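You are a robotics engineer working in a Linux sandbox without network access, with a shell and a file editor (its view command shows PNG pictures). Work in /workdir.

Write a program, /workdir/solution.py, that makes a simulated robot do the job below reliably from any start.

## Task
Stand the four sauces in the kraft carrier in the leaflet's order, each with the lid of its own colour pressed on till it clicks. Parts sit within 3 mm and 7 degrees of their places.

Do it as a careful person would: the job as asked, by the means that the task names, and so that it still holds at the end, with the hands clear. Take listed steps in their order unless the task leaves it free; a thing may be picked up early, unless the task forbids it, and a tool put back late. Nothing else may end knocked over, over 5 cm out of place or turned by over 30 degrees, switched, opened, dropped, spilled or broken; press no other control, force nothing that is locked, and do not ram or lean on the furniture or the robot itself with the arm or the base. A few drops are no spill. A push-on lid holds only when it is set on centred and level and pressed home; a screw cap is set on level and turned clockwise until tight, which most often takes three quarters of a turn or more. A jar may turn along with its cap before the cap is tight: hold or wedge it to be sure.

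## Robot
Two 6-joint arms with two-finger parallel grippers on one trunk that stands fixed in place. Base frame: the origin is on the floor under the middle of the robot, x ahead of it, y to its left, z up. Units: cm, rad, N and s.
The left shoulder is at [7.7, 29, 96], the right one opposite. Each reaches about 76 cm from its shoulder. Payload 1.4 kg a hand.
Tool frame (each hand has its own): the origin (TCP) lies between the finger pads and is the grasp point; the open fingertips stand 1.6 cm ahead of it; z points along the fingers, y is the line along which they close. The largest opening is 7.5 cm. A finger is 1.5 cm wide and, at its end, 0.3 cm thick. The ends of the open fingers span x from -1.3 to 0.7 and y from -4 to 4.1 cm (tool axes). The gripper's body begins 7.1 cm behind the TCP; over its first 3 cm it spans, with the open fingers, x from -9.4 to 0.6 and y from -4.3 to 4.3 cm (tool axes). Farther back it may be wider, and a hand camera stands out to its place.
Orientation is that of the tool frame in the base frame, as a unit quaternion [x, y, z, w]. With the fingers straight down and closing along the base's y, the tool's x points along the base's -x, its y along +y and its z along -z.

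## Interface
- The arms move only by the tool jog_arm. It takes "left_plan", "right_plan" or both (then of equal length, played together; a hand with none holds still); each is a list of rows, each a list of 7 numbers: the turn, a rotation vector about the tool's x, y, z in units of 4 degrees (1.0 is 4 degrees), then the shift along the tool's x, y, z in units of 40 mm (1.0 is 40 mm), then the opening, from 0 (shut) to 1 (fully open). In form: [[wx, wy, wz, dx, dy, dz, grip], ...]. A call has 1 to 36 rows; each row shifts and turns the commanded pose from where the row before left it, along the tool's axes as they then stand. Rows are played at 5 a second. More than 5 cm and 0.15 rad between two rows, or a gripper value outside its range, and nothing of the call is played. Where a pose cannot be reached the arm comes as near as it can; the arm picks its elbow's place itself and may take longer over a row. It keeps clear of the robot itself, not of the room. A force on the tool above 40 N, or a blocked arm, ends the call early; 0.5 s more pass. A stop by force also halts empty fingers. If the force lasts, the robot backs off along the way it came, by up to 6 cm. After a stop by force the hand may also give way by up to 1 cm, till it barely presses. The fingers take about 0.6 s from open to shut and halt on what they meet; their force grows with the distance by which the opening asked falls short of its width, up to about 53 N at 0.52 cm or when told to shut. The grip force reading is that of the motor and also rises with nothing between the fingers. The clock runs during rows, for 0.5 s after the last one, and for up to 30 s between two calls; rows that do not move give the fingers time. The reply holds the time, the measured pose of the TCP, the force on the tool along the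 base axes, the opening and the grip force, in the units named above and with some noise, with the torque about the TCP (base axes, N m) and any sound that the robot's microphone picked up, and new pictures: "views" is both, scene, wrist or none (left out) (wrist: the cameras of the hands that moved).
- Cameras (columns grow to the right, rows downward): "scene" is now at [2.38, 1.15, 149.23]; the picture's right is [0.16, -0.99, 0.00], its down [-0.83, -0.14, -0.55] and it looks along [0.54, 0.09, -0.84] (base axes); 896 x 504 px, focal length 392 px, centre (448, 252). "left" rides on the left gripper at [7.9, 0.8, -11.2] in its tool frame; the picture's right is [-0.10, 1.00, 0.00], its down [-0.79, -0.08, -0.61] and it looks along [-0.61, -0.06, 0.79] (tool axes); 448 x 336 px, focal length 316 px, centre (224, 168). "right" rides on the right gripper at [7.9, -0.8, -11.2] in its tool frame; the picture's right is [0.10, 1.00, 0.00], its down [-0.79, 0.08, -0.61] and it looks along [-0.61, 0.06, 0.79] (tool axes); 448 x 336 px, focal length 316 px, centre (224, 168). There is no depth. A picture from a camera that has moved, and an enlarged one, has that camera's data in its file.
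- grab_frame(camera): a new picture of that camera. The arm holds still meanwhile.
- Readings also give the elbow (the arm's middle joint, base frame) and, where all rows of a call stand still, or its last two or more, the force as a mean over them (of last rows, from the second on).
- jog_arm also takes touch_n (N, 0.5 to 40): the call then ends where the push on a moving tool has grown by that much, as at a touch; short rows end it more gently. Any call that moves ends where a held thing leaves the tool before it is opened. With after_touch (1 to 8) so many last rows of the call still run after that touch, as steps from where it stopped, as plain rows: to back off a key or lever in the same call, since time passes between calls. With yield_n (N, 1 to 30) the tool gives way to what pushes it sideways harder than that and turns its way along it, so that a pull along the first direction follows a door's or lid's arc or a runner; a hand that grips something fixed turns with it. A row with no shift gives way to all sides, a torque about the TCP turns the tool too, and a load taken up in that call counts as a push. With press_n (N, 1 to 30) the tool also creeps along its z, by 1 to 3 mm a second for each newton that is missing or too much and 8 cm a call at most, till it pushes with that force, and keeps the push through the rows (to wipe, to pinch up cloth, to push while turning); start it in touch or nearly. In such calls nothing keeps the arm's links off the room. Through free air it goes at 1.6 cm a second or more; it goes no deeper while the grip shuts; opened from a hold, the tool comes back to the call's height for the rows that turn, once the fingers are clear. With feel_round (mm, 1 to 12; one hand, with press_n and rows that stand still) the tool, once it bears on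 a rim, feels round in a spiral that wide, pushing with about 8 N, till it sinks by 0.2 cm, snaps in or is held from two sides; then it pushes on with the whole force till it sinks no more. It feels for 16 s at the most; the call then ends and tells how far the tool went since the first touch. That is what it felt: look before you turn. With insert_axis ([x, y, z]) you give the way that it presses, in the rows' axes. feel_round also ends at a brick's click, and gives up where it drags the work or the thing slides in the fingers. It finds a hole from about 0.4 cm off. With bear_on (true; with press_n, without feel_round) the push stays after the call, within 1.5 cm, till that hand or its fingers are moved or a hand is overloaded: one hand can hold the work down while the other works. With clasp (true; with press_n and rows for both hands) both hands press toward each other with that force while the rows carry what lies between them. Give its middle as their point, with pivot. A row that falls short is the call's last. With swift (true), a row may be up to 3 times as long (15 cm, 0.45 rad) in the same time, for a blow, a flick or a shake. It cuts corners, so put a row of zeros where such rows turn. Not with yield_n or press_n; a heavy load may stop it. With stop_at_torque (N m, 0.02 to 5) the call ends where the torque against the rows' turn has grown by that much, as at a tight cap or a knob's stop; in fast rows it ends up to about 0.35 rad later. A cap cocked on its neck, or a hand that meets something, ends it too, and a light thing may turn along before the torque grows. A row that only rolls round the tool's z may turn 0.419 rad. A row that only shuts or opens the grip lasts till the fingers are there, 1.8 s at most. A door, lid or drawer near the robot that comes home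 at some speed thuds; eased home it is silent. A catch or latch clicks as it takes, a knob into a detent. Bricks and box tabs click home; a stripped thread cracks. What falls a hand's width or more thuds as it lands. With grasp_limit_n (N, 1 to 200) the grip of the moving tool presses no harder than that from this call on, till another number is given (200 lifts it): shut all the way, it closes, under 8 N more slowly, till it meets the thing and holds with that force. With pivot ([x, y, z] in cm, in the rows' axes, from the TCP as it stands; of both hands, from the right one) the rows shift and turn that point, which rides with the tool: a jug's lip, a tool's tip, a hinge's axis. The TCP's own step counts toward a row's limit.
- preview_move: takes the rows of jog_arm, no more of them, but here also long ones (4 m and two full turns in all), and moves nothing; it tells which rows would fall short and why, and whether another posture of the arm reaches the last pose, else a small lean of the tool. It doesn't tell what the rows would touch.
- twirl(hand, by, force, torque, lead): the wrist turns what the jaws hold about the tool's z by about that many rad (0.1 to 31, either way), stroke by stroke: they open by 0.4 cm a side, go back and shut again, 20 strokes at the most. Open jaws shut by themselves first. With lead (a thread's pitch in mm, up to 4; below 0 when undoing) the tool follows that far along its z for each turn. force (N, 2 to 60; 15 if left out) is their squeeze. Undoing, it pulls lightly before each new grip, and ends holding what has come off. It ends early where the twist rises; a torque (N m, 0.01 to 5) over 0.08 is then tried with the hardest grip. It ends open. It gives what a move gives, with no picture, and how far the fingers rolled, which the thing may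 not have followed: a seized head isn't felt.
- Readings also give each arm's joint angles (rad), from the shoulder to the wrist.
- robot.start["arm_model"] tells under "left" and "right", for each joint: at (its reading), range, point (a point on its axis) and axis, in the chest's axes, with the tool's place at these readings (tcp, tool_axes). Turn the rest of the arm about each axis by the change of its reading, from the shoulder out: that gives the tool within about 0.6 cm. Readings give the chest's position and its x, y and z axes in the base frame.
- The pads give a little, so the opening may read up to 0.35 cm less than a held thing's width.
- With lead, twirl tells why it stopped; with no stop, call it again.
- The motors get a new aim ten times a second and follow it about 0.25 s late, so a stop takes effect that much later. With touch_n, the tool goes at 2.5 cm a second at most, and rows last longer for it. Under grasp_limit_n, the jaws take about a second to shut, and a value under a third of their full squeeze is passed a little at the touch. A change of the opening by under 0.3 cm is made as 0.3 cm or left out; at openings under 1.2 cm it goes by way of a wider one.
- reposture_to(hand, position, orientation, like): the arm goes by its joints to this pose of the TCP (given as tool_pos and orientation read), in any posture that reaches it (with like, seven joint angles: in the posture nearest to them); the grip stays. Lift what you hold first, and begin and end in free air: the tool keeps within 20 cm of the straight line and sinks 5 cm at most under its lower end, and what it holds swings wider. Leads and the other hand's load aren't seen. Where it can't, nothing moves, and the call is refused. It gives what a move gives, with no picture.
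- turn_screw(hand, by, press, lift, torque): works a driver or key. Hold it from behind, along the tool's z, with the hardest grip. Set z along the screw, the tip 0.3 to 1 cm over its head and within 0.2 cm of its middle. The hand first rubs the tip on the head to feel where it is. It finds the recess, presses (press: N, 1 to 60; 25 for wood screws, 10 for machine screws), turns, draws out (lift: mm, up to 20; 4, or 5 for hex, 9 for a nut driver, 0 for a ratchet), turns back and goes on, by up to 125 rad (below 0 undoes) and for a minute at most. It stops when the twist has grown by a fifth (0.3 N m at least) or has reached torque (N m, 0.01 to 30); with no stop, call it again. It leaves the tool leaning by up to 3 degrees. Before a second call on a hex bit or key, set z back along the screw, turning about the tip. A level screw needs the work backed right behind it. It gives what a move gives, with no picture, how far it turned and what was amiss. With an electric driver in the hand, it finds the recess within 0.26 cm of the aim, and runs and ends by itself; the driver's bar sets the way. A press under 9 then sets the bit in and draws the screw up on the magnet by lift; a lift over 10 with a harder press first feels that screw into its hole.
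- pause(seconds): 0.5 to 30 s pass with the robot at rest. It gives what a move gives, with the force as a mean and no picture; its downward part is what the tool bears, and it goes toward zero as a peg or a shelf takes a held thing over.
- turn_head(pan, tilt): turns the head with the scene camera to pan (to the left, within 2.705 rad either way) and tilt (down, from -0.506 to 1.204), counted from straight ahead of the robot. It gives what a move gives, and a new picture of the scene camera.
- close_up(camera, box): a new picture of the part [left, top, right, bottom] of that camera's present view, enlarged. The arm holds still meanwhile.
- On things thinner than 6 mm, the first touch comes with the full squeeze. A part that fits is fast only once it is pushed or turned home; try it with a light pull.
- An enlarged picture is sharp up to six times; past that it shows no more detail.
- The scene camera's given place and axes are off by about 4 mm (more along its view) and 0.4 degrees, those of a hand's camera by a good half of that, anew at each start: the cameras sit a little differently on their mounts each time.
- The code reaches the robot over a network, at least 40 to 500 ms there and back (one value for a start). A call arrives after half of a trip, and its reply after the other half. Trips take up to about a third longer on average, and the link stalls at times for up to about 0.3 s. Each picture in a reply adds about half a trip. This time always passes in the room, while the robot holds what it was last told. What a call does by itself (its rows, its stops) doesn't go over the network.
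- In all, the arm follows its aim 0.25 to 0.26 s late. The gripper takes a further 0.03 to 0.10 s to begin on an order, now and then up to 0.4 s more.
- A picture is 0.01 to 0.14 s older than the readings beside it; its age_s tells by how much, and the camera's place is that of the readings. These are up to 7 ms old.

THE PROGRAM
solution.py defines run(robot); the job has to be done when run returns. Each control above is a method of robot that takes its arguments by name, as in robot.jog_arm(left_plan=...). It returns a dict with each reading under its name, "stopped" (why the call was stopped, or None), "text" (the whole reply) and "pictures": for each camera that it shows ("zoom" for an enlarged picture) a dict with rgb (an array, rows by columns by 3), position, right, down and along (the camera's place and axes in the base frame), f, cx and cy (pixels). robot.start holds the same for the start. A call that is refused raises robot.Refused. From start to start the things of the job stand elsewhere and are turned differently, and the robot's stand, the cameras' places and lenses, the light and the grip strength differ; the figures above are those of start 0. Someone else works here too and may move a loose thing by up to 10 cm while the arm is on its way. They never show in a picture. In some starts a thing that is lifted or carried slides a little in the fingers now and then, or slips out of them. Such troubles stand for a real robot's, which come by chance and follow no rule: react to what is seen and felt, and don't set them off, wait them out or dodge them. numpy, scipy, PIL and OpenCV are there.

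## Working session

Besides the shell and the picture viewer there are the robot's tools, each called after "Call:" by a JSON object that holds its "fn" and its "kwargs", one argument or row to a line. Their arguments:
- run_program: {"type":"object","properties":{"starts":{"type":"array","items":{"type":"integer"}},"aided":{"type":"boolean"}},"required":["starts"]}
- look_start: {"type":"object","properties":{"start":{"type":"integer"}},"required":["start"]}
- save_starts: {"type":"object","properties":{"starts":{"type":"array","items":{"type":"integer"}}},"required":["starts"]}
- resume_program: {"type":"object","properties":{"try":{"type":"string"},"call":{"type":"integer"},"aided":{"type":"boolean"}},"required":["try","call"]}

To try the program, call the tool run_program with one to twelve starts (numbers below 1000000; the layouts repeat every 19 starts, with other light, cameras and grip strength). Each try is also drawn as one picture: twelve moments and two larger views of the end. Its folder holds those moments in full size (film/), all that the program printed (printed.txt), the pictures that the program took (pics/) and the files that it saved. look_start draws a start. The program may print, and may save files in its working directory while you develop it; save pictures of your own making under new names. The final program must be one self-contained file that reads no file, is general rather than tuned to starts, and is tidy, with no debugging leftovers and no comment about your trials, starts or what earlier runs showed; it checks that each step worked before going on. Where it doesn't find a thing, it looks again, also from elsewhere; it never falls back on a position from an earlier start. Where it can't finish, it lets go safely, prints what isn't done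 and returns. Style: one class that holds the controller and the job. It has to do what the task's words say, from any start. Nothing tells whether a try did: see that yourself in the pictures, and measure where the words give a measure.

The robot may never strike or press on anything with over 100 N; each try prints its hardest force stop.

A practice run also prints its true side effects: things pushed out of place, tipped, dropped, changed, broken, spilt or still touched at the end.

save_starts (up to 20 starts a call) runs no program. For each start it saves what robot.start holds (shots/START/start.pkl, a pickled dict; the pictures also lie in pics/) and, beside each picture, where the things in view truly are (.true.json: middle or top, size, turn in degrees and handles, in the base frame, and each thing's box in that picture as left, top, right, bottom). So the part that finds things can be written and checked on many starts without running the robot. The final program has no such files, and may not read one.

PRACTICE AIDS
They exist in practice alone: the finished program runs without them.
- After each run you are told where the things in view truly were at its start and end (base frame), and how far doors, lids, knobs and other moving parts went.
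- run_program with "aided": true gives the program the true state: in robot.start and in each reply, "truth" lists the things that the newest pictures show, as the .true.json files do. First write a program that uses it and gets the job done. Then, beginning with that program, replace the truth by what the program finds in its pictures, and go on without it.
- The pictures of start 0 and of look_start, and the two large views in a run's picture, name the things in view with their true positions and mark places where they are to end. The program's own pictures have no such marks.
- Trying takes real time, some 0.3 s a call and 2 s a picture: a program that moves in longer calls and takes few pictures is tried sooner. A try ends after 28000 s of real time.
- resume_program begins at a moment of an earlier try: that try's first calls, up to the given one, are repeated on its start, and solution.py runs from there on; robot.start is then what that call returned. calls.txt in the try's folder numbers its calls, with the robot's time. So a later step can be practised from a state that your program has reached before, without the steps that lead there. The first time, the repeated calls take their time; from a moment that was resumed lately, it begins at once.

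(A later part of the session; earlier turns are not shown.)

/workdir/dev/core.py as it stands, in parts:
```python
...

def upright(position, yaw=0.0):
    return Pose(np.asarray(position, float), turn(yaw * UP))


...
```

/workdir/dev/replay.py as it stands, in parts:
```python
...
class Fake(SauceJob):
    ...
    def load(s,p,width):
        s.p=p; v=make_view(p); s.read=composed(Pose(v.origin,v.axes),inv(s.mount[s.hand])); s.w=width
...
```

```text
truly, at the start (base frame, cm): kraft cup carrier middle [55.7, -0.8, 77.0], turned 148.0 degrees; red chilli sauce portion middle [54.5, 18.1, 78.1], turned 25.0 degrees; yellow mustard sauce portion middle [43.9, 17.5, 78.1], turned -80.0 degrees; green herb sauce portion middle [50.5, 26.7, 78.1], turned -80.0 degrees; black soy sauce portion middle [42.6, 25.3, 78.1], turned -80.0 degrees; red sauce lid middle [58.5, -27.5, 76.9], turned -81.0 degrees; yellow sauce lid middle [51.8, -36.6, 76.9], turned -81.0 degrees; green sauce lid middle [59.7, -35.4, 76.9], turned -81.0 degrees; black sauce lid middle [50.6, -28.7, 76.9], turned -81.0 degrees; scalloped lunch box right front flap middle [37.2, -63.7, 89.9], turned to 82.6 degrees (shut 0.0, open 90.0); scalloped lunch box front wall middle [46.3, -60.2, 91.3], turned to 71.9 degrees (shut 0.0, open 90.0); scalloped lunch box right wall middle [36.5, -67.9, 84.5], turned to 69.4 degrees (shut 0.0, open 90.0); scalloped lunch box left front flap middle [55.6, -63.0, 90.0], turned to 82.5 degrees (shut 0.0, open 90.0); white cup tray middle [47.2, 22.1, 76.4], turned -80.0 degrees; scalloped lunch box left wall middle [56.8, -67.1, 84.5], turned to 69.0 degrees (shut 0.0, open 90.0); grey lid tray middle [55.1, -32.0, 76.4], turned -81.0 degrees
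truly, at the end (base frame, cm): kraft cup carrier middle [35.7, -4.4, 77.0], turned 88.0 degrees; yellow mustard sauce portion middle [35.9, -1.2, 78.0], turned -103.0 degrees; green herb sauce portion middle [35.7, -7.4, 78.0], turned -125.0 degrees; black soy sauce portion middle [35.5, -13.7, 78.0], turned -125.0 degrees; red sauce lid middle [35.9, 4.9, 79.4], turned -32.0 degrees; yellow sauce lid middle [35.9, -1.2, 79.4], turned -16.0 degrees; green sauce lid middle [35.7, -7.4, 79.4], turned -22.0 degrees; black sauce lid middle [35.5, -13.7, 79.4], turned -22.0 degrees; scalloped lunch box right front flap middle [37.2, -63.7, 89.9], turned to 82.6 degrees (shut 0.0, open 90.0); scalloped lunch box front wall middle [46.3, -60.2, 91.3], turned to 71.9 degrees (shut 0.0, open 90.0); scalloped lunch box right wall middle [36.5, -67.9, 84.5], turned to 69.4 degrees (shut 0.0, open 90.0); scalloped lunch box left front flap middle [55.6, -63.0, 90.0], turned to 82.5 degrees (shut 0.0, open 90.0); white cup tray middle [47.2, 22.1, 76.4], turned -80.0 degrees; grey lid tray middle [55.3, -31.6, 76.4], turned -82.0 degrees; scalloped lunch box left wall middle [56.8, -67.1, 84.5], turned to 69.0 degrees (shut 0.0, open 90.0)
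truly, parts that move: scalloped lunch box right front flap turns from 0 (shut) to 90 (open) degrees: 82.6 at the start, 82.6 to 82.6 on the way, 82.6 at the end; scalloped lunch box front wall turns from 0 (shut) to 90 (open) degrees: 71.9 at the start, 71.9 to 71.9 on the way, 71.9 at the end; scalloped lunch box right wall turns from 0 (shut) to 90 (open) degrees: 69.4 at the start, 69.4 to 69.4 on the way, 69.4 at the end; scalloped lunch box left front flap turns from 0 (shut) to 90 (open) degrees: 82.5 at the start, 82.5 to 82.5 on the way, 82.5 at the end; scalloped lunch box left wall turns from 0 (shut) to 90 (open) degrees: 69 at the start, 69 to 69 on the way, 69 at the end; box blank right back flap turns from 0 (shut) to 90 (open) degrees: 0 at the start, 0 to 0 on the way, 0 at the end; order box back wall turns from 0 (shut) to 90 (open) degrees: 90.7 at the start, 90.7 to 90.7 on the way, 90.7 at the end
All four sauces stand closed in order.

start 128: the program ran to its end; ended at 166 s after 86 calls; force stops 0; side effects: none; picture: runs/025_start128/film.png
truly, at the start (base frame, cm): kraft cup carrier middle [42.1, 2.8, 77.0], turned 23.0 degrees; red chilli sauce portion middle [42.8, 22.1, 78.1], turned 173.0 degrees; yellow mustard sauce portion middle [34.6, 20.8, 78.1], turned -96.0 degrees; green herb sauce portion middle [43.3, 28.0, 78.1], turned -96.0 degrees; black soy sauce portion middle [35.4, 28.8, 78.1], turned -96.0 degrees; red sauce lid middle [48.7, -25.3, 76.9], turned -92.0 degrees; yellow sauce lid middle [40.4, -33.0, 76.9], turned -92.0 degrees; green sauce lid middle [48.4, -33.3, 76.9], turned -92.0 degrees; black sauce lid middle [40.7, -25.0, 76.9], turned -92.0 degrees; white cup tray middle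 [39.0, 24.4, 76.4], turned -96.0 degrees; grey lid tray middle [44.5, -29.2, 76.4], turned -92.0 degrees
truly, at the end (base frame, cm): kraft cup carrier middle [42.7, 2.2, 77.0], turned 23.0 degrees; red chilli sauce portion middle [42.8, 22.1, 78.1], turned 173.0 degrees; yellow mustard sauce portion middle [34.6, 20.8, 78.1], turned -96.0 degrees; green herb sauce portion middle [43.3, 28.0, 78.1], turned -96.0 degrees; black soy sauce portion middle [35.4, 28.8, 78.1], turned -96.0 degrees; red sauce lid middle [48.7, -25.3, 76.9], turned -92.0 degrees; yellow sauce lid middle [40.4, -33.0, 76.9], turned -92.0 degrees; green sauce lid middle [48.4, -33.3, 76.9], turned -92.0 degrees; black sauce lid middle [40.7, -25.0, 76.9], turned -92.0 degrees; scalloped lunch box front wall middle [36.3, -60.2, 91.3], turned to 71.9 degrees (shut 0.0, open 90.0); scalloped lunch box right front flap middle [27.2, -63.7, 89.9], turned to 82.6 degrees (shut 0.0, open 90.0); scalloped lunch box right wall middle [26.5, -67.9, 84.5], turned to 69.4 degrees (shut 0.0, open 90.0); white cup tray middle [39.0, 24.4, 76.4], turned -96.0 degrees; grey lid tray middle [44.5, -29.2, 76.4], turned -92.0 degrees; rubber stamp middle [60.5, -54.5, 79.9], turned -82.0 degrees
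truly, parts that move: scalloped lunch box front wall turns from 0 (shut) to 90 (open) degrees: 71.9 at the start, 71.9 to 71.9 on the way, 71.9 at the end; scalloped lunch box right front flap turns from 0 (shut) to 90 (open) degrees: 82.6 at the start, 82.6 to 82.6 on the way, 82.6 at the end; scalloped lunch box right wall turns from 0 (shut) to 90 (open) degrees: 69.4 at the start, 69.4 to 69.4 on the way, 69.4 at the end; scalloped lunch box left wall turns from 0 (shut) to 90 (open) degrees: 69 at the start, 69 to 69 on the way, 69 at the end
Trouble: a thing leans otherwise than it did
Trouble: a thing leans otherwise than it did
Trouble: a thing leans otherwise than it did
Trouble: a thing leans otherwise than it did
Trouble: a thing leans otherwise than it did
Trouble: a thing leans otherwise than it did
Not done: the cup in pocket 1, the cup in pocket 2, the cup in pocket 3, the cup in pocket 4, the lid in pocket 1, the lid in pocket 2, the lid in pocket 3, the lid in pocket 4

start 129: the program ran to its end; ended at 442 s after 268 calls; force stops 0; side effects: none; picture: runs/025_start129/film.png
truly, at the start (base frame, cm): kraft cup carrier middle [40.9, -7.0, 77.0], turned -172.0 degrees; red chilli sauce portion middle [39.2, 12.3, 78.1], turned -87.0 degrees; yellow mustard sauce portion middle [31.2, 11.8, 78.1], turned -87.0 degrees; green herb sauce portion middle [41.5, 21.9, 78.1], turned -170.0 degrees; black soy sauce portion middle [30.7, 19.8, 78.1], turned -87.0 degrees; red sauce lid middle [44.5, -31.1, 76.9], turned -70.0 degrees; yellow sauce lid middle [39.7, -41.3, 76.9], turned -70.0 degrees; green sauce lid middle [47.2, -38.6, 76.9], turned -70.0 degrees; black sauce lid middle [37.0, -33.8, 76.9], turned -70.0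 degrees; white cup tray middle [35.0, 16.0, 76.4], turned -87.0 degrees; grey lid tray middle [42.1, -36.2, 76.4], turned -70.0 degrees
truly, at the end (base frame, cm): kraft cup carrier middle [41.0, -6.8, 77.0], turned -142.0 degrees; red chilli sauce portion middle [48.3, -1.1, 78.0], turned -93.0 degrees; yellow mustard sauce portion middle [43.5, -4.9, 78.0], turned -112.0 degrees; green herb sauce portion middle [38.5, -8.6, 78.0], turned 93.0 degrees; black soy sauce portion middle [33.7, -12.5, 78.0], turned -159.0 degrees; red sauce lid middle [48.3, -1.1, 79.4], turned -35.0 degrees; yellow sauce lid middle [43.5, -4.9, 79.4], turned -17.0 degrees; green sauce lid middle [38.5, -8.6, 79.4], turned -25.0 degrees; black sauce lid middle [33.7, -12.5, 79.4], turned -36.0 degrees; scalloped lunch box front wall middle [31.3, -65.2, 91.3], turned to 71.9 degrees (shut 0.0, open 90.0); grey lid tray middle [42.2, -36.1, 76.4], turned -72.0 degrees; white cup tray middle [35.0, 16.0, 76.4], turned -87.0 degrees; rubber stamp middle [55.5, -59.5, 79.9], turned -82.0 degrees
truly, parts that move: scalloped lunch box front wall turns from 0 (shut) to 90 (open) degrees: 71.9 at the start, 71.9 to 71.9 on the way, 71.9 at the end; box blank right back flap turns from 0 (shut) to 90 (open) degrees: 0 at the start, 0 to 0 on the way, 0 at the end; sixth folded box blank right back flap turns from 0 (shut) to 90 (open) degrees: -0.3 at the start, -0.3 to -0.3 on the way, -0.3 at the end; fourth folded box blank left back flap turns from 0 (shut) to 90 (open) degrees: 0.5 at the start, 0.5 to 0.5 on the way, 0.5 at the end; sixth folded box blank right skirt turns from 0 (shut) to 90 (open) degrees: 0.2 at the start, 0.2 to 0.2 on the way, 0.2 at the end; seventh folded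 box blank right skirt turns from 0 (shut) to 90 (open) degrees: 0 at the start, 0 to 0 on the way, 0 at the end; scalloped lunch box left back flap turns from 0 (shut) to 90 (open) degrees: 77.5 at the start, 77.5 to 77.5 on the way, 77.5 at the end; box blank right skirt turns from 0 (shut) to 90 (open) degrees: 148.2 at the start, 148.2 to 148.2 on the way, 148.2 at the end
All four sauces stand closed in order.

start 130: the program ran to its end; ended at 420 s after 268 calls; force stops 0; side effects: none; picture: runs/025_start130/film.png
truly, at the start (base frame, cm): kraft cup carrier middle [51.2, -2.5, 77.0], turned -86.0 degrees; red chilli sauce portion middle [41.9, 19.1, 78.1], turned -90.0 degrees; yellow mustard sauce portion middle [33.9, 19.1, 78.1], turned -90.0 degrees; green herb sauce portion middle [43.2, 28.8, 78.1], turned 84.0 degrees; black soy sauce portion middle [33.9, 27.1, 78.1], turned -90.0 degrees; red sauce lid middle [49.4, -25.3, 76.9], turned -74.0 degrees; yellow sauce lid middle [43.9, -35.2, 76.9], turned -74.0 degrees; green sauce lid middle [51.6, -33.0, 76.9], turned -74.0 degrees; black sauce lid middle [41.7, -27.5, 76.9], turned -74.0 degrees; scalloped lunch box right front flap middle [27.2, -63.7, 89.9], turned to 82.6 degrees (shut 0.0, open 90.0); scalloped lunch box front wall middle [36.3, -60.2, 91.3], turned to 71.9 degrees (shut 0.0, open 90.0); scalloped lunch box right wall middle [26.5, -67.9, 84.5], turned to 69.4 degrees (shut 0.0, open 90.0); white cup tray middle [37.9, 23.1, 76.4], turned -90.0 degrees; scalloped lunch box left front flap middle [45.6, -62.9, 90.0], turned to 82.5 degrees (shut 0.0, open 90.0); scalloped lunch box left wall middle [46.8, -67.1, 84.5], turned to 69.0 degrees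 (shut 0.0, open 90.0); grey lid tray middle [46.7, -30.3, 76.4], turned -74.0 degrees
truly, at the end (base frame, cm): kraft cup carrier middle [39.6, -1.0, 77.0], turned -87.0 degrees; red chilli sauce portion middle [39.2, 8.2, 78.0], turned -106.0 degrees; green herb sauce portion middle [39.7, -4.2, 78.0], turned 38.0 degrees; black soy sauce portion middle [40.0, -10.4, 78.0], turned -134.0 degrees; red sauce lid middle [39.2, 8.2, 79.4], turned -29.0 degrees; yellow sauce lid middle [39.4, 2.0, 79.4], turned -6.0 degrees; green sauce lid middle [39.7, -4.2, 79.4], turned -1.0 degrees; black sauce lid middle [40.0, -10.4, 79.4], turned -17.0 degrees; scalloped lunch box front wall middle [36.3, -60.2, 91.3], turned to 71.9 degrees (shut 0.0, open 90.0); scalloped lunch box right front flap middle [27.2, -63.7, 89.9], turned to 82.6 degrees (shut 0.0, open 90.0); scalloped lunch box right wall middle [26.5, -67.9, 84.5], turned to 69.4 degrees (shut 0.0, open 90.0); scalloped lunch box middle [36.5, -65.3, 82.0], turned -178.0 degrees; scalloped lunch box left front flap middle [45.6, -62.9, 90.0], turned to 82.5 degrees (shut 0.0, open 90.0); white cup tray middle [37.9, 23.1, 76.4], turned -90.0 degrees; grey lid tray middle [47.0, -30.3, 76.4], turned -75.0 degrees; scalloped lunch box left wall middle [46.8, -67.1, 84.5], turned to 69.0 degrees (shut 0.0, open 90.0)
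truly, parts that move: scalloped lunch box right front flap turns from 0 (shut) to 90 (open) degrees: 82.6 at the start, 82.6 to 82.6 on the way, 82.6 at the end; scalloped lunch box front wall turns from 0 (shut) to 90 (open) degrees: 71.9 at the start, 71.9 to 71.9 on the way, 71.9 at the end; scalloped lunch box right wall turns from 0 (shut) to 90 (open) degrees: 69.4 at the start, 69.4 to 69.4 on the way, 69.4 at the end; scalloped lunch box left front flap turns from 0 (shut) to 90 (open) degrees: 82.5 at the start, 82.5 to 82.5 on the way, 82.5 at the end; scalloped lunch box left wall turns from 0 (shut) to 90 (open) degrees: 69 at the start, 69 to 69 on the way, 69 at the end; scalloped lunch box left back flap turns from 0 (shut) to 90 (open) degrees: 77.5 at the start, 77.5 to 77.5 on the way, 77.5 at the end
Trouble: the yellow cup is not where it was
All four sauces stand closed in order.

start 131: the program ran to its end; ended at 410 s after 241 calls; force stops 0; side effects: none; picture: runs/025_start131/film.png
truly, at the start (base frame, cm): kraft cup carrier middle [52.3, -7.2, 77.0], turned 153.0 degrees; red chilli sauce portion middle [47.7, 8.1, 78.1], turned -156.0 degrees; yellow mustard sauce portion middle [40.5, 9.9, 78.1], turned -93.0 degrees; green herb sauce portion middle [49.0, 17.4, 78.1], turned -93.0 degrees; black soy sauce portion middle [41.0, 17.9, 78.1], turned -93.0 degrees; red sauce lid middle [55.5, -37.7, 76.9], turned -84.0 degrees; yellow sauce lid middle [48.4, -46.5, 76.9], turned -84.0 degrees; green sauce lid middle [56.3, -45.6, 76.9], turned -84.0 degrees; black sauce lid middle [47.5, -38.5, 76.9], turned -84.0 degrees; scalloped lunch box front wall middle [41.3, -70.2, 91.3], turned to 71.9 degrees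 (shut 0.0, open 90.0); scalloped lunch box left front flap middle [50.6, -72.9, 90.0], turned to 82.5 degrees (shut 0.0, open 90.0); grey lid tray middle [51.9, -42.1, 76.4], turned -84.0 degrees; white cup tray middle [44.7, 13.7, 76.4], turned -93.0 degrees; scalloped lunch box left wall middle [51.8, -77.1, 84.5], turned to 69.0 degrees (shut 0.0, open 90.0); sixth folded box blank right back flap middle [55.4, 66.1, 77.2], turned to -0.3 degrees (shut 0.0, open 90.0); seventh folded box blank right back flap middle [55.6, 68.3, 77.6], turned to -0.1 degrees (shut 0.0, open 90.0)
truly, at the end (base frame, cm): kraft cup carrier middle [40.5, -1.4, 77.0], turned -178.0 degrees; red chilli sauce portion middle [49.8, -1.2, 78.0], turned -164.0 degrees; yellow mustard sauce portion middle [43.6, -1.3, 78.0], turned -88.0 degrees; green herb sauce portion middle [37.3, -1.5, 78.0], turned -111.0 degrees; black soy sauce portion middle [31.1, -1.7, 78.0], turned -99.0 degrees; red sauce lid middle [49.8, -1.2, 79.4], turned -43.0 degrees; yellow sauce lid middle [43.6, -1.3, 79.4], turned -32.0 degrees; green sauce lid middle [37.3, -1.5, 79.4], turned -28.0 degrees; black sauce lid middle [31.1, -1.7, 79.4], turned -44.0 degrees; scalloped lunch box right front flap middle [32.2, -73.7, 89.9], turned to 82.6 degrees (shut 0.0, open 90.0); scalloped lunch box front wall middle [41.3, -70.2, 91.3], turned to 71.9 degrees (shut 0.0, open 90.0); grey lid tray middle [52.6, -41.8, 76.4], turned -85.0 degrees; scalloped lunch box right wall middle [31.4, -77.9, 84.5], turned to 69.4 degrees (shut 0.0, open 90.0); white cup tray middle [44.7, 13.7, 76.4], turned -93.0 degrees; sixth folded box blank right back flap middle [55.4, 66.1, 77.2], turned to -0.3 degrees (shut 0.0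, open 90.0)
truly, parts that move: scalloped lunch box front wall turns from 0 (shut) to 90 (open) degrees: 71.9 at the start, 71.9 to 71.9 on the way, 71.9 at the end; scalloped lunch box left front flap turns from 0 (shut) to 90 (open) degrees: 82.5 at the start, 82.5 to 82.5 on the way, 82.5 at the end; scalloped lunch box left wall turns from 0 (shut) to 90 (open) degrees: 69 at the start, 69 to 69 on the way, 69 at the end; sixth folded box blank right back flap turns from 0 (shut) to 90 (open) degrees: -0.3 at the start, -0.3 to -0.3 on the way, -0.3 at the end; seventh folded box blank right back flap turns from 0 (shut) to 90 (open) degrees: -0.1 at the start, -0.1 to -0.1 on the way, -0.1 at the end; scalloped lunch box right front flap turns from 0 (shut) to 90 (open) degrees: 82.6 at the start, 82.6 to 82.6 on the way, 82.6 at the end; scalloped lunch box right wall turns from 0 (shut) to 90 (open) degrees: 69.4 at the start, 69.4 to 69.4 on the way, 69.4 at the end; box blank right back flap turns from 0 (shut) to 90 (open) degrees: 0 at the start, 0 to 0 on the way, 0 at the end
All four sauces stand closed in order.

start 132: the program ran to its end; ended at 394 s after 249 calls; force stops 0; side effects: none; picture: runs/025_start132/film.png
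truly, at the start (base frame, cm): kraft cup carrier middle [47.4, 3.0, 77.0], turned -179.0 degrees; red chilli sauce portion middle [41.5, 22.1, 78.1], turned -83.0 degrees; yellow mustard sauce portion middle [34.9, 22.5, 78.1], turned -82.0 degrees; green herb sauce portion middle [41.7, 31.5, 78.1], turned -82.0 degrees; black soy sauce portion middle [33.8, 30.5, 78.1], turned -82.0 degrees; red sauce lid middle [48.4, -22.2, 76.9], turned -82.0 degrees; yellow sauce lid middle [41.6, -31.3, 76.9], turned -82.0 degrees; green sauce lid middle [49.5, -30.2, 76.9], turned -82.0 degrees; black sauce lid middle [40.5, -23.4, 76.9], turned -82.0 degrees; white cup tray middle [38.3, 27.0, 76.4], turned -82.0 degrees; grey lid tray middle [45.0, -26.8, 76.4], turned -82.0 degrees
truly, at the end (base frame, cm): kraft cup carrier middle [40.1, 4.9, 77.0], turned 151.0 degrees; green herb sauce portion middle [42.8, 3.4, 78.0], turned -123.0 degrees; black soy sauce portion middle [48.2, 0.4, 78.0], turned -121.0 degrees; red sauce lid middle [31.9, 9.5, 79.4], turned -83.0 degrees; yellow sauce lid middle [37.4, 6.4, 79.4], turned -76.0 degrees; green sauce lid middle [42.8, 3.4, 79.4], turned -83.0 degrees; black sauce lid middle [48.2, 0.4, 79.4], turned -89.0 degrees; scalloped lunch box right front flap middle [27.2, -58.7, 89.9], turned to 82.6 degrees (shut 0.0, open 90.0); scalloped lunch box front wall middle [36.3, -55.2, 91.3], turned to 71.9 degrees (shut 0.0, open 90.0); scalloped lunch box right wall middle [26.5, -62.9, 84.5], turned to 69.4 degrees (shut 0.0, open 90.0); scalloped lunch box left front flap middle [45.7, -57.9, 90.0], turned to 82.5 degrees (shut 0.0, open 90.0); white cup tray middle [38.3, 27.0, 76.4], turned -82.0 degrees; scalloped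 lunch box left wall middle [46.8, -62.1, 84.5], turned to 69.0 degrees (shut 0.0, open 90.0); grey lid tray middle [45.2, -26.4, 76.4], turned -82.0 degrees; scalloped lunch box left back flap middle [46.2, -69.1, 79.4], turned to 77.5 degrees (shut 0.0, open 90.0); rubber stamp middle [60.5, -49.5, 79.9], turned -82.0 degrees
truly, parts that move: scalloped lunch box right front flap turns from 0 (shut) to 90 (open) degrees: 82.6 at the start, 82.6 to 82.6 on the way, 82.6 at the end; scalloped lunch box right wall turns from 0 (shut) to 90 (open) degrees: 69.4 at the start, 69.4 to 69.4 on the way, 69.4 at the end; scalloped lunch box front wall turns from 0 (shut) to 90 (open) degrees: 71.9 at the start, 71.9 to 71.9 on the way, 71.9 at the end; scalloped lunch box left front flap turns from 0 (shut) to 90 (open) degrees: 82.5 at the start, 82.5 to 82.5 on the way, 82.5 at the end; scalloped lunch box left wall turns from 0 (shut) to 90 (open) degrees: 69 at the start, 69 to 69 on the way, 69 at the end; order box back wall turns from 0 (shut) to 90 (open) degrees: 90.7 at the start, 90.7 to 90.7 on the way, 90.7 at the end; scalloped lunch box left back flap turns from 0 (shut) to 90 (open) degrees: 77.5 at the start, 77.5 to 77.5 on the way, 77.5 at the end
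All four sauces stand closed in order.

start 133: the program ran to its end; ended at 410 s after 248 calls; force stops 0; side effects: none; picture: runs/025_start133/film.png
truly, at the start (base frame, cm): kraft cup carrier middle [57.5, -0.3, 77.0], turned -93.0 degrees; red chilli sauce portion middle [53.5, 24.5, 78.1], turned -90.0 degrees; yellow mustard sauce portion middle [45.5, 24.5, 78.1], turned -90.0 degrees; green herb sauce portion middle [53.5, 32.5, 78.1], turned -90.0 degrees; black soy sauce portion middle [45.5, 32.5, 78.1], turned -90.0 degrees; red sauce lid middle [60.2, -23.0, 76.9], turned -101.0 degrees; yellow sauce lid middle [50.8, -29.4, 76.9], turned -101.0 degrees; green sauce lid middle [58.6, -30.9, 76.9], turned -101.0 degrees; black sauce lid middle [52.3, -21.5, 76.9], turned -101.0 degrees; scalloped lunch box right front flap middle [37.2, -58.7, 89.9], turned to 82.6 degrees (shut 0.0, open 90.0); scalloped lunch box front wall middle [46.3, -55.2, 91.3], turned to 71.9 degrees (shut 0.0, open 90.0); scalloped lunch box right wall middle [36.5, -62.9, 84.5], turned to 69.4 degrees (shut 0.0, open 90.0); scalloped lunch box left front flap middle [55.6, -58.0, 90.0], turned to 82.5 degrees (shut 0.0, open 90.0); white cup tray middle [49.5, 28.5, 76.4], turned -90.0 degrees; scalloped lunch box left wall middle [56.8, -62.1, 84.5], turned to 69.0 degrees (shut 0.0, open 90.0); grey lid tray middle [55.5, -26.2, 76.4], turned -101.0 degrees
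truly, at the end (base frame, cm): kraft cup carrier middle [41.1, 0.0, 77.0], turned -92.0 degrees; red chilli sauce portion middle [41.5, 9.2, 78.0], turned -115.0 degrees; yellow mustard sauce portion middle [41.2, 3.1, 78.0], turned -134.0 degrees; green herb sauce portion middle [41.1, -3.1, 78.0], turned -151.0 degrees; black soy sauce portion middle [40.9, -9.3, 78.0], turned -157.0 degrees; red sauce lid middle [41.5, 9.2, 79.4], turned -62.0 degrees; yellow sauce lid middle [41.2, 3.1, 79.4], turned -44.0 degrees; green sauce lid middle [41.1, -3.1, 79.4], turned -51.0 degrees; black sauce lid middle [40.9, -9.3, 79.4], turned -54.0 degrees; scalloped lunch box right front flap middle [37.2, -58.7, 89.9], turned to 82.6 degrees (shut 0.0, open 90.0); scalloped lunch box front wall middle [46.3, -55.2, 91.3], turned to 71.9 degrees (shut 0.0, open 90.0); scalloped lunch box right wall middle [36.5, -62.9, 84.5], turned to 69.4 degrees (shut 0.0, open 90.0); scalloped lunch box left front flap middle [55.6, -58.0, 90.0], turned to 82.5 degrees (shut 0.0, open 90.0); white cup tray middle [49.5, 28.5, 76.4], turned -90.0 degrees; scalloped lunch box left wall middle [56.8, -62.1, 84.5], turned to 69.0 degrees (shut 0.0, open 90.0); grey lid tray middle [55.7, -25.6, 76.4], turned -103.0 degrees
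truly, parts that move: scalloped lunch box right front flap turns from 0 (shut) to 90 (open) degrees: 82.6 at the start, 82.6 to 82.6 on the way, 82.6 at the end; scalloped lunch box front wall turns from 0 (shut) to 90 (open) degrees: 71.9 at the start, 71.9 to 71.9 on the way, 71.9 at the end; scalloped lunch box right wall turns from 0 (shut) to 90 (open) degrees: 69.4 at the start, 69.4 to 69.4 on the way, 69.4 at the end; scalloped lunch box left front flap turns from 0 (shut) to 90 (open) degrees: 82.5 at the start, 82.5 to 82.5 on the way, 82.5 at the end; scalloped lunch box left wall turns from 0 (shut) to 90 (open) degrees: 69 at the start, 69 to 69 on the way, 69 at the end; box blank right back flap turns from 0 (shut) to 90 (open) degrees: 0 at the start, 0 to 0 on the way, 0 at the end; scalloped lunch box left back flap turns from 0 (shut) to 90 (open) degrees: 77.5 at the start, 77.5 to 77.5 on the way, 77.5 at the end
All four sauces stand closed in order.

start 134: the program ran to its end; ended at 457 s after 241 calls; force stops 0; side effects: none; picture: runs/025_start134/film.png
truly, at the start (base frame, cm): kraft cup carrier middle [47.6, -1.0, 77.0], turned 29.0 degrees; red chilli sauce portion middle [45.1, 15.0, 78.1], turned -178.0 degrees; yellow mustard sauce portion middle [34.6, 17.9, 78.1], turned -90.0 degrees; green herb sauce portion middle [41.4, 22.0, 78.1], turned 132.0 degrees; black soy sauce portion middle [34.6, 25.9, 78.1], turned -90.0 degrees; red sauce lid middle [47.7, -26.8, 76.9], turned -91.0 degrees; yellow sauce lid middle [39.5, -34.7, 76.9], turned -91.0 degrees; green sauce lid middle [47.5, -34.8, 76.9], turned -91.0 degrees; black sauce lid middle [39.7, -26.7, 76.9], turned -91.0 degrees; grey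 lid tray middle [43.6, -30.7, 76.4], turned -91.0 degrees; white cup tray middle [38.6, 21.9, 76.4], turned -90.0 degrees; sixth folded box blank right back flap middle [50.4, 76.1, 77.2], turned to -0.3 degrees (shut 0.0, open 90.0)
truly, at the end (base frame, cm): kraft cup carrier middle [40.2, -3.2, 77.0], turned 29.0 degrees; red chilli sauce portion middle [48.3, 1.4, 78.0], turned 165.0 degrees; yellow mustard sauce portion middle [42.9, -1.6, 78.0], turned -63.0 degrees; green herb sauce portion middle [37.5, -4.7, 78.0], turned 141.0 degrees; black soy sauce portion middle [32.1, -7.6, 78.0], turned 166.0 degrees; red sauce lid middle [48.3, 1.4, 79.4], turned -63.0 degrees; yellow sauce lid middle [42.9, -1.6, 79.4], turned -49.0 degrees; green sauce lid middle [37.5, -4.7, 79.4], turned -50.0 degrees; black sauce lid middle [32.1, -7.6, 79.4], turned -62.0 degrees; scalloped lunch box front wall middle [36.3, -60.2, 91.3], turned to 71.9 degrees (shut 0.0, open 90.0); scalloped lunch box right front flap middle [27.2, -63.7, 89.9], turned to 82.6 degrees (shut 0.0, open 90.0); scalloped lunch box right wall middle [26.5, -67.9, 84.5], turned to 69.4 degrees (shut 0.0, open 90.0); scalloped lunch box left front flap middle [45.6, -62.9, 90.0], turned to 82.5 degrees (shut 0.0, open 90.0); grey lid tray middle [44.0, -29.7, 76.4], turned -92.0 degrees; white cup tray middle [38.6, 21.9, 76.4], turned -90.0 degrees; scalloped lunch box left wall middle [46.8, -67.1, 84.5], turned to 69.0 degrees (shut 0.0, open 90.0)
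truly, parts that move: sixth folded box blank right back flap turns from 0 (shut) to 90 (open) degrees: -0.3 at the start, -0.3 to -0.3 on the way, -0.3 at the end; scalloped lunch box front wall turns from 0 (shut) to 90 (open) degrees: 71.9 at the start, 71.9 to 71.9 on the way, 71.9 at the end; scalloped lunch box right front flap turns from 0 (shut) to 90 (open) degrees: 82.6 at the start, 82.6 to 82.6 on the way, 82.6 at the end; scalloped lunch box right wall turns from 0 (shut) to 90 (open) degrees: 69.4 at the start, 69.4 to 69.4 on the way, 69.4 at the end; scalloped lunch box left front flap turns from 0 (shut) to 90 (open) degrees: 82.5 at the start, 82.5 to 82.5 on the way, 82.5 at the end; scalloped lunch box left wall turns from 0 (shut) to 90 (open) degrees: 69 at the start, 69 to 69 on the way, 69 at the end
All four sauces stand closed in order.

start 135: the program ran to its end; ended at 441 s after 252 calls; force stops 0; side effects: none; picture: runs/025_start135/film.png
truly, at the start (base frame, cm): kraft cup carrier middle [44.8, 3.2, 77.0], turned -3.0 degrees; red chilli sauce portion middle [41.3, 24.2, 78.1], turned -85.0 degrees; yellow mustard sauce portion middle [33.4, 23.4, 78.1], turned -85.0 degrees; green herb sauce portion middle [40.6, 32.1, 78.1], turned -85.0 degrees; black soy sauce portion middle [32.6, 31.4, 78.1], turned -85.0 degrees; red sauce lid middle [49.0, -23.5, 76.9], turned -94.0 degrees; yellow sauce lid middle [40.4, -30.9, 76.9], turned -94.0 degrees; green sauce lid middle [48.3, -31.5, 76.9], turned -94.0 degrees; black sauce lid middle [41.0, -22.9, 76.9], turned -94.0 degrees; white cup tray middle [37.0, 27.8, 76.4], turned -85.0 degrees; grey lid tray middle [44.7, -27.2, 76.4], turned -94.0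 degrees
truly, at the end (base frame, cm): kraft cup carrier middle [40.1, 4.7, 77.0], turned -33.0 degrees; yellow mustard sauce portion middle [37.6, 6.3, 78.0], turned -111.0 degrees; green herb sauce portion middle [42.7, 3.0, 78.0], turned -125.0 degrees; black soy sauce portion middle [47.9, -0.4, 78.0], turned -111.0 degrees; red sauce lid middle [32.4, 9.7, 79.4], turned 0.0 degrees; yellow sauce lid middle [37.6, 6.3, 79.4], turned -89.0 degrees; green sauce lid middle [42.7, 3.0, 79.4], turned -94.0 degrees; black sauce lid middle [47.9, -0.4, 79.4], turned -98.0 degrees; scalloped lunch box right front flap middle [27.2, -58.7, 89.9], turned to 82.6 degrees (shut 0.0, open 90.0); scalloped lunch box front wall middle [36.3, -55.2, 91.3], turned to 71.9 degrees (shut 0.0, open 90.0); scalloped lunch box right wall middle [26.5, -62.9, 84.5], turned to 69.4 degrees (shut 0.0, open 90.0); scalloped lunch box left front flap middle [45.7, -57.9, 90.0], turned to 82.5 degrees (shut 0.0, open 90.0); white cup tray middle [37.0, 27.8, 76.4], turned -85.0 degrees; scalloped lunch box left wall middle [46.8, -62.1, 84.5], turned to 69.0 degrees (shut 0.0, open 90.0); grey lid tray middle [44.7, -28.0, 76.4], turned -94.0 degrees; scalloped lunch box left back flap middle [46.2, -69.1, 79.4], turned to 77.5 degrees (shut 0.0, open 90.0)
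truly, parts that move: scalloped lunch box right front flap turns from 0 (shut) to 90 (open) degrees: 82.6 at the start, 82.6 to 82.6 on the way, 82.6 at the end; scalloped lunch box front wall turns from 0 (shut) to 90 (open) degrees: 71.9 at the start, 71.9 to 71.9 on the way, 71.9 at the end; scalloped lunch box right wall turns from 0 (shut) to 90 (open) degrees: 69.4 at the start, 69.4 to 69.4 on the way, 69.4 at the end; scalloped lunch box left front flap turns from 0 (shut) to 90 (open) degrees: 82.5 at the start, 82.5 to 82.5 on the way, 82.5 at the end; scalloped lunch box left wall turns from 0 (shut) to 90 (open) degrees: 69 at the start, 69 to 69 on the way, 69 at the end; scalloped lunch box left back flap turns from 0 (shut) to 90 (open) degrees: 77.5 at the start, 77.5 to 77.5 on the way, 77.5 at the end
Trouble: the black cup is not where it was
All four sauces stand closed in order.
```

```bash
cd /workdir
cat > dev/sheet.py <<'EOF'
import cv2,sys,glob,numpy as np,json
run=sys.argv[1]; lo,hi=map(int,sys.argv[2].split('-')); ims=[]
for p in sorted(glob.glob(f'/workdir/runs/{run}/pics/*.png')):
    n=p.split('/')[-1][:-4]
    if not lo<=int(n[:3])<=hi: continue
    j=json.load(open(p[:-4]+'.json'))
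    if len(sys.argv)>3 and j['position'][2]>140: continue
    print(n,np.round(j['position'],2).tolist(),np.round(j['along'],3).tolist())
    i=cv2.imread(p); s=min(448/i.shape[1],336/i.shape[0]); i=cv2.resize(i,None,fx=s,fy=s,interpolation=cv2.INTER_AREA)
    W=np.zeros((336,448,3),np.uint8); W[:i.shape[0],:i.shape[1]]=i[:336,:448]; cv2.putText(W,n,(4,16),0,.55,(255,0,255),2); ims.append(W)
ims+=[ims[0]*0]*(-len(ims)%4)
cv2.imwrite('/workdir/pics/b.png',np.vstack([np.hstack(ims[k:k+4]) for k in range(0,len(ims),4)]))
EOF
python3 dev/sheet.py 025_start128 1-60 hand
```

```text
011_left [31.74, 0.05, 94.83] [0.694, 0.237, -0.68]
013_left [32.54, -0.81, 91.18] [0.706, 0.25, -0.663]
016_left [32.76, -0.98, 89.2] [0.714, 0.223, -0.664]
026_left [31.79, -0.28, 94.94] [0.702, 0.234, -0.673]
028_left [32.65, -0.67, 91.2] [0.704, 0.25, -0.665]
033_left [32.52, -1.24, 89.04] [0.728, 0.223, -0.648]
043_left [31.94, -0.02, 95.04] [0.702, 0.232, -0.674]
045_left [32.58, -0.87, 91.06] [0.707, 0.244, -0.664]
050_left [32.63, -0.9, 89.31] [0.714, 0.244, -0.656]
053_left [32.78, -1.53, 91.26] [0.707, 0.264, -0.656]
055_left [32.99, -1.36, 89.17] [0.714, 0.224, -0.664]
```

View /workdir/pics/b.png

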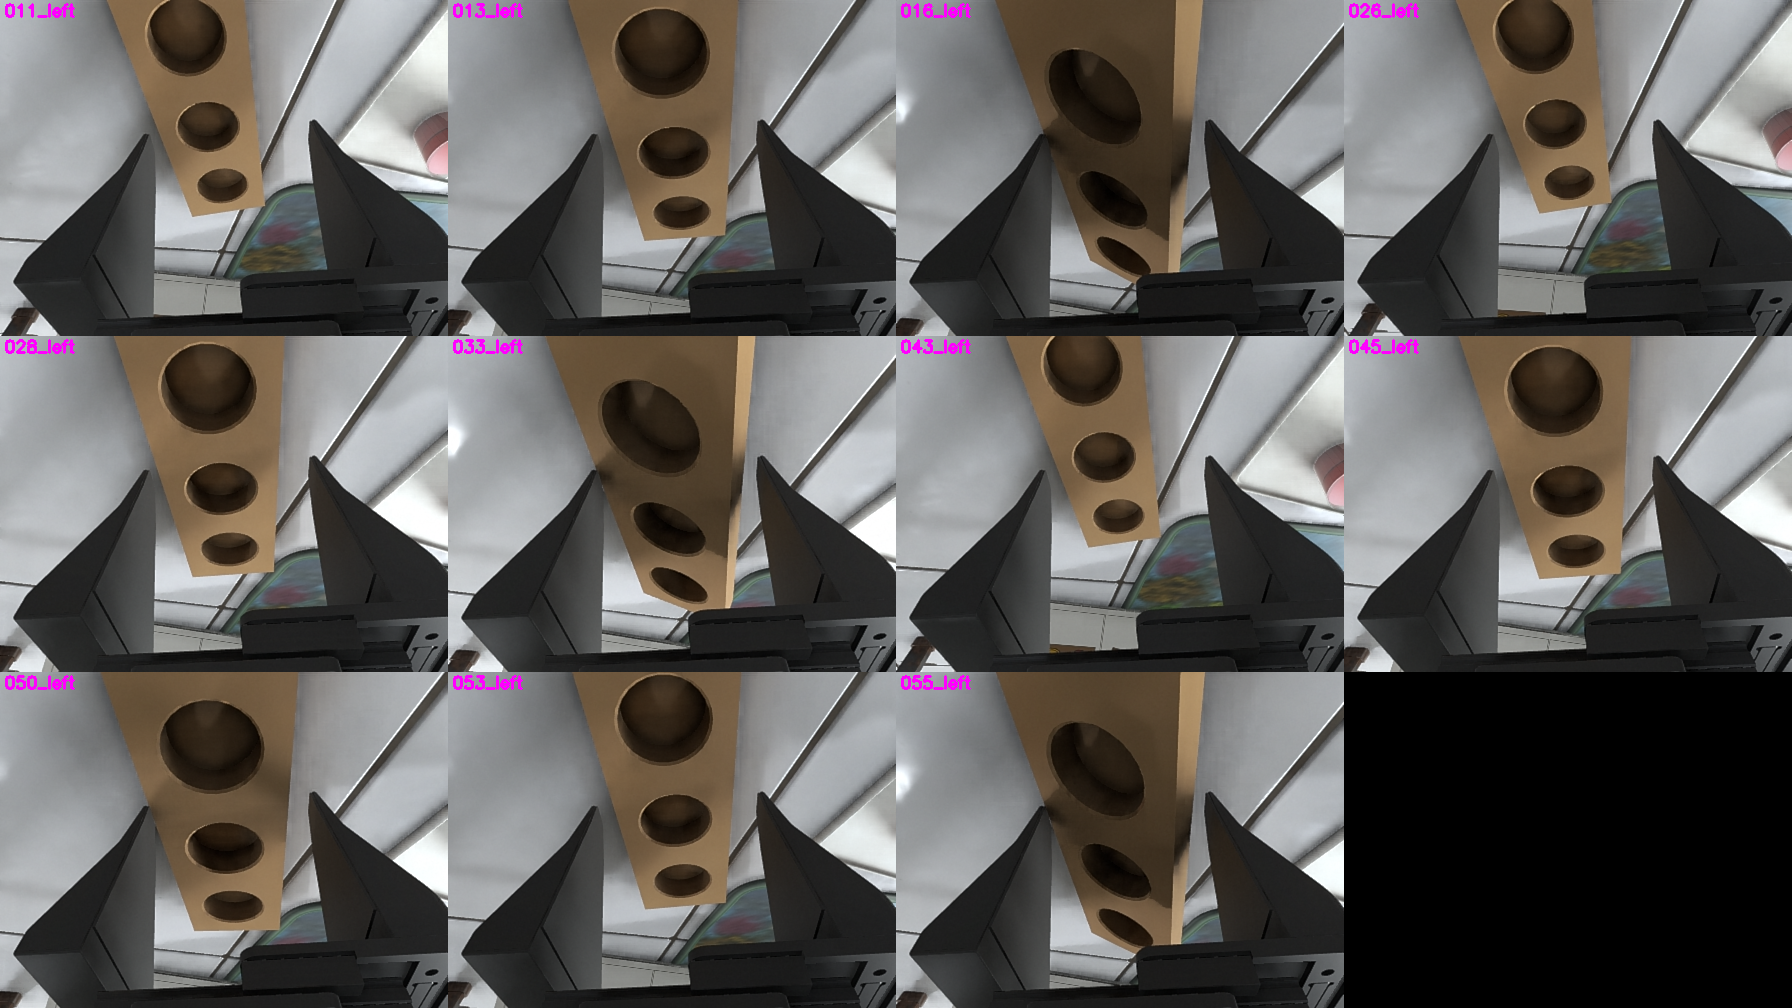

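```bash
cd /workdir; python3 dev/sheet.py 025_start124 28-130 hand
```

```text
030_left [38.87, 13.48, 94.26] [0.707, -0.446, -0.549]
032_zoom [38.82, 12.49, 90.65] [0.742, -0.459, -0.489]
036_zoom [38.59, 12.35, 88.18] [0.738, -0.459, -0.494]
038_zoom [38.6, 12.33, 88.15] [0.74, -0.458, -0.494]
055_left [39.07, 13.23, 94.45] [0.717, -0.45, -0.532]
057_zoom [38.87, 12.25, 90.71] [0.742, -0.46, -0.489]
061_zoom [38.79, 12.09, 88.45] [0.743, -0.46, -0.487]
063_zoom [38.7, 12.06, 88.2] [0.744, -0.458, -0.486]
081_left [38.31, 13.31, 93.64] [0.752, -0.479, -0.454]
083_zoom [38.22, 12.43, 90.22] [0.767, -0.495, -0.409]
088_zoom [37.96, 12.39, 87.45] [0.771, -0.494, -0.401]
090_zoom [37.89, 12.4, 87.31] [0.77, -0.493, -0.404]
094_left [37.53, 4.25, 93.34] [0.492, -0.43, -0.756]
096_zoom [37.59, 3.84, 92.66] [0.528, -0.413, -0.742]
107_zoom [37.5, 4.52, 91.98] [0.476, -0.403, -0.782]
122_right [35.04, -19.12, 94.76] [0.59, 0.434, -0.681]
125_right [35.77, -19.22, 91.29] [0.565, 0.449, -0.692]
128_right [35.71, -19.2, 88.57] [0.561, 0.459, -0.689]
```

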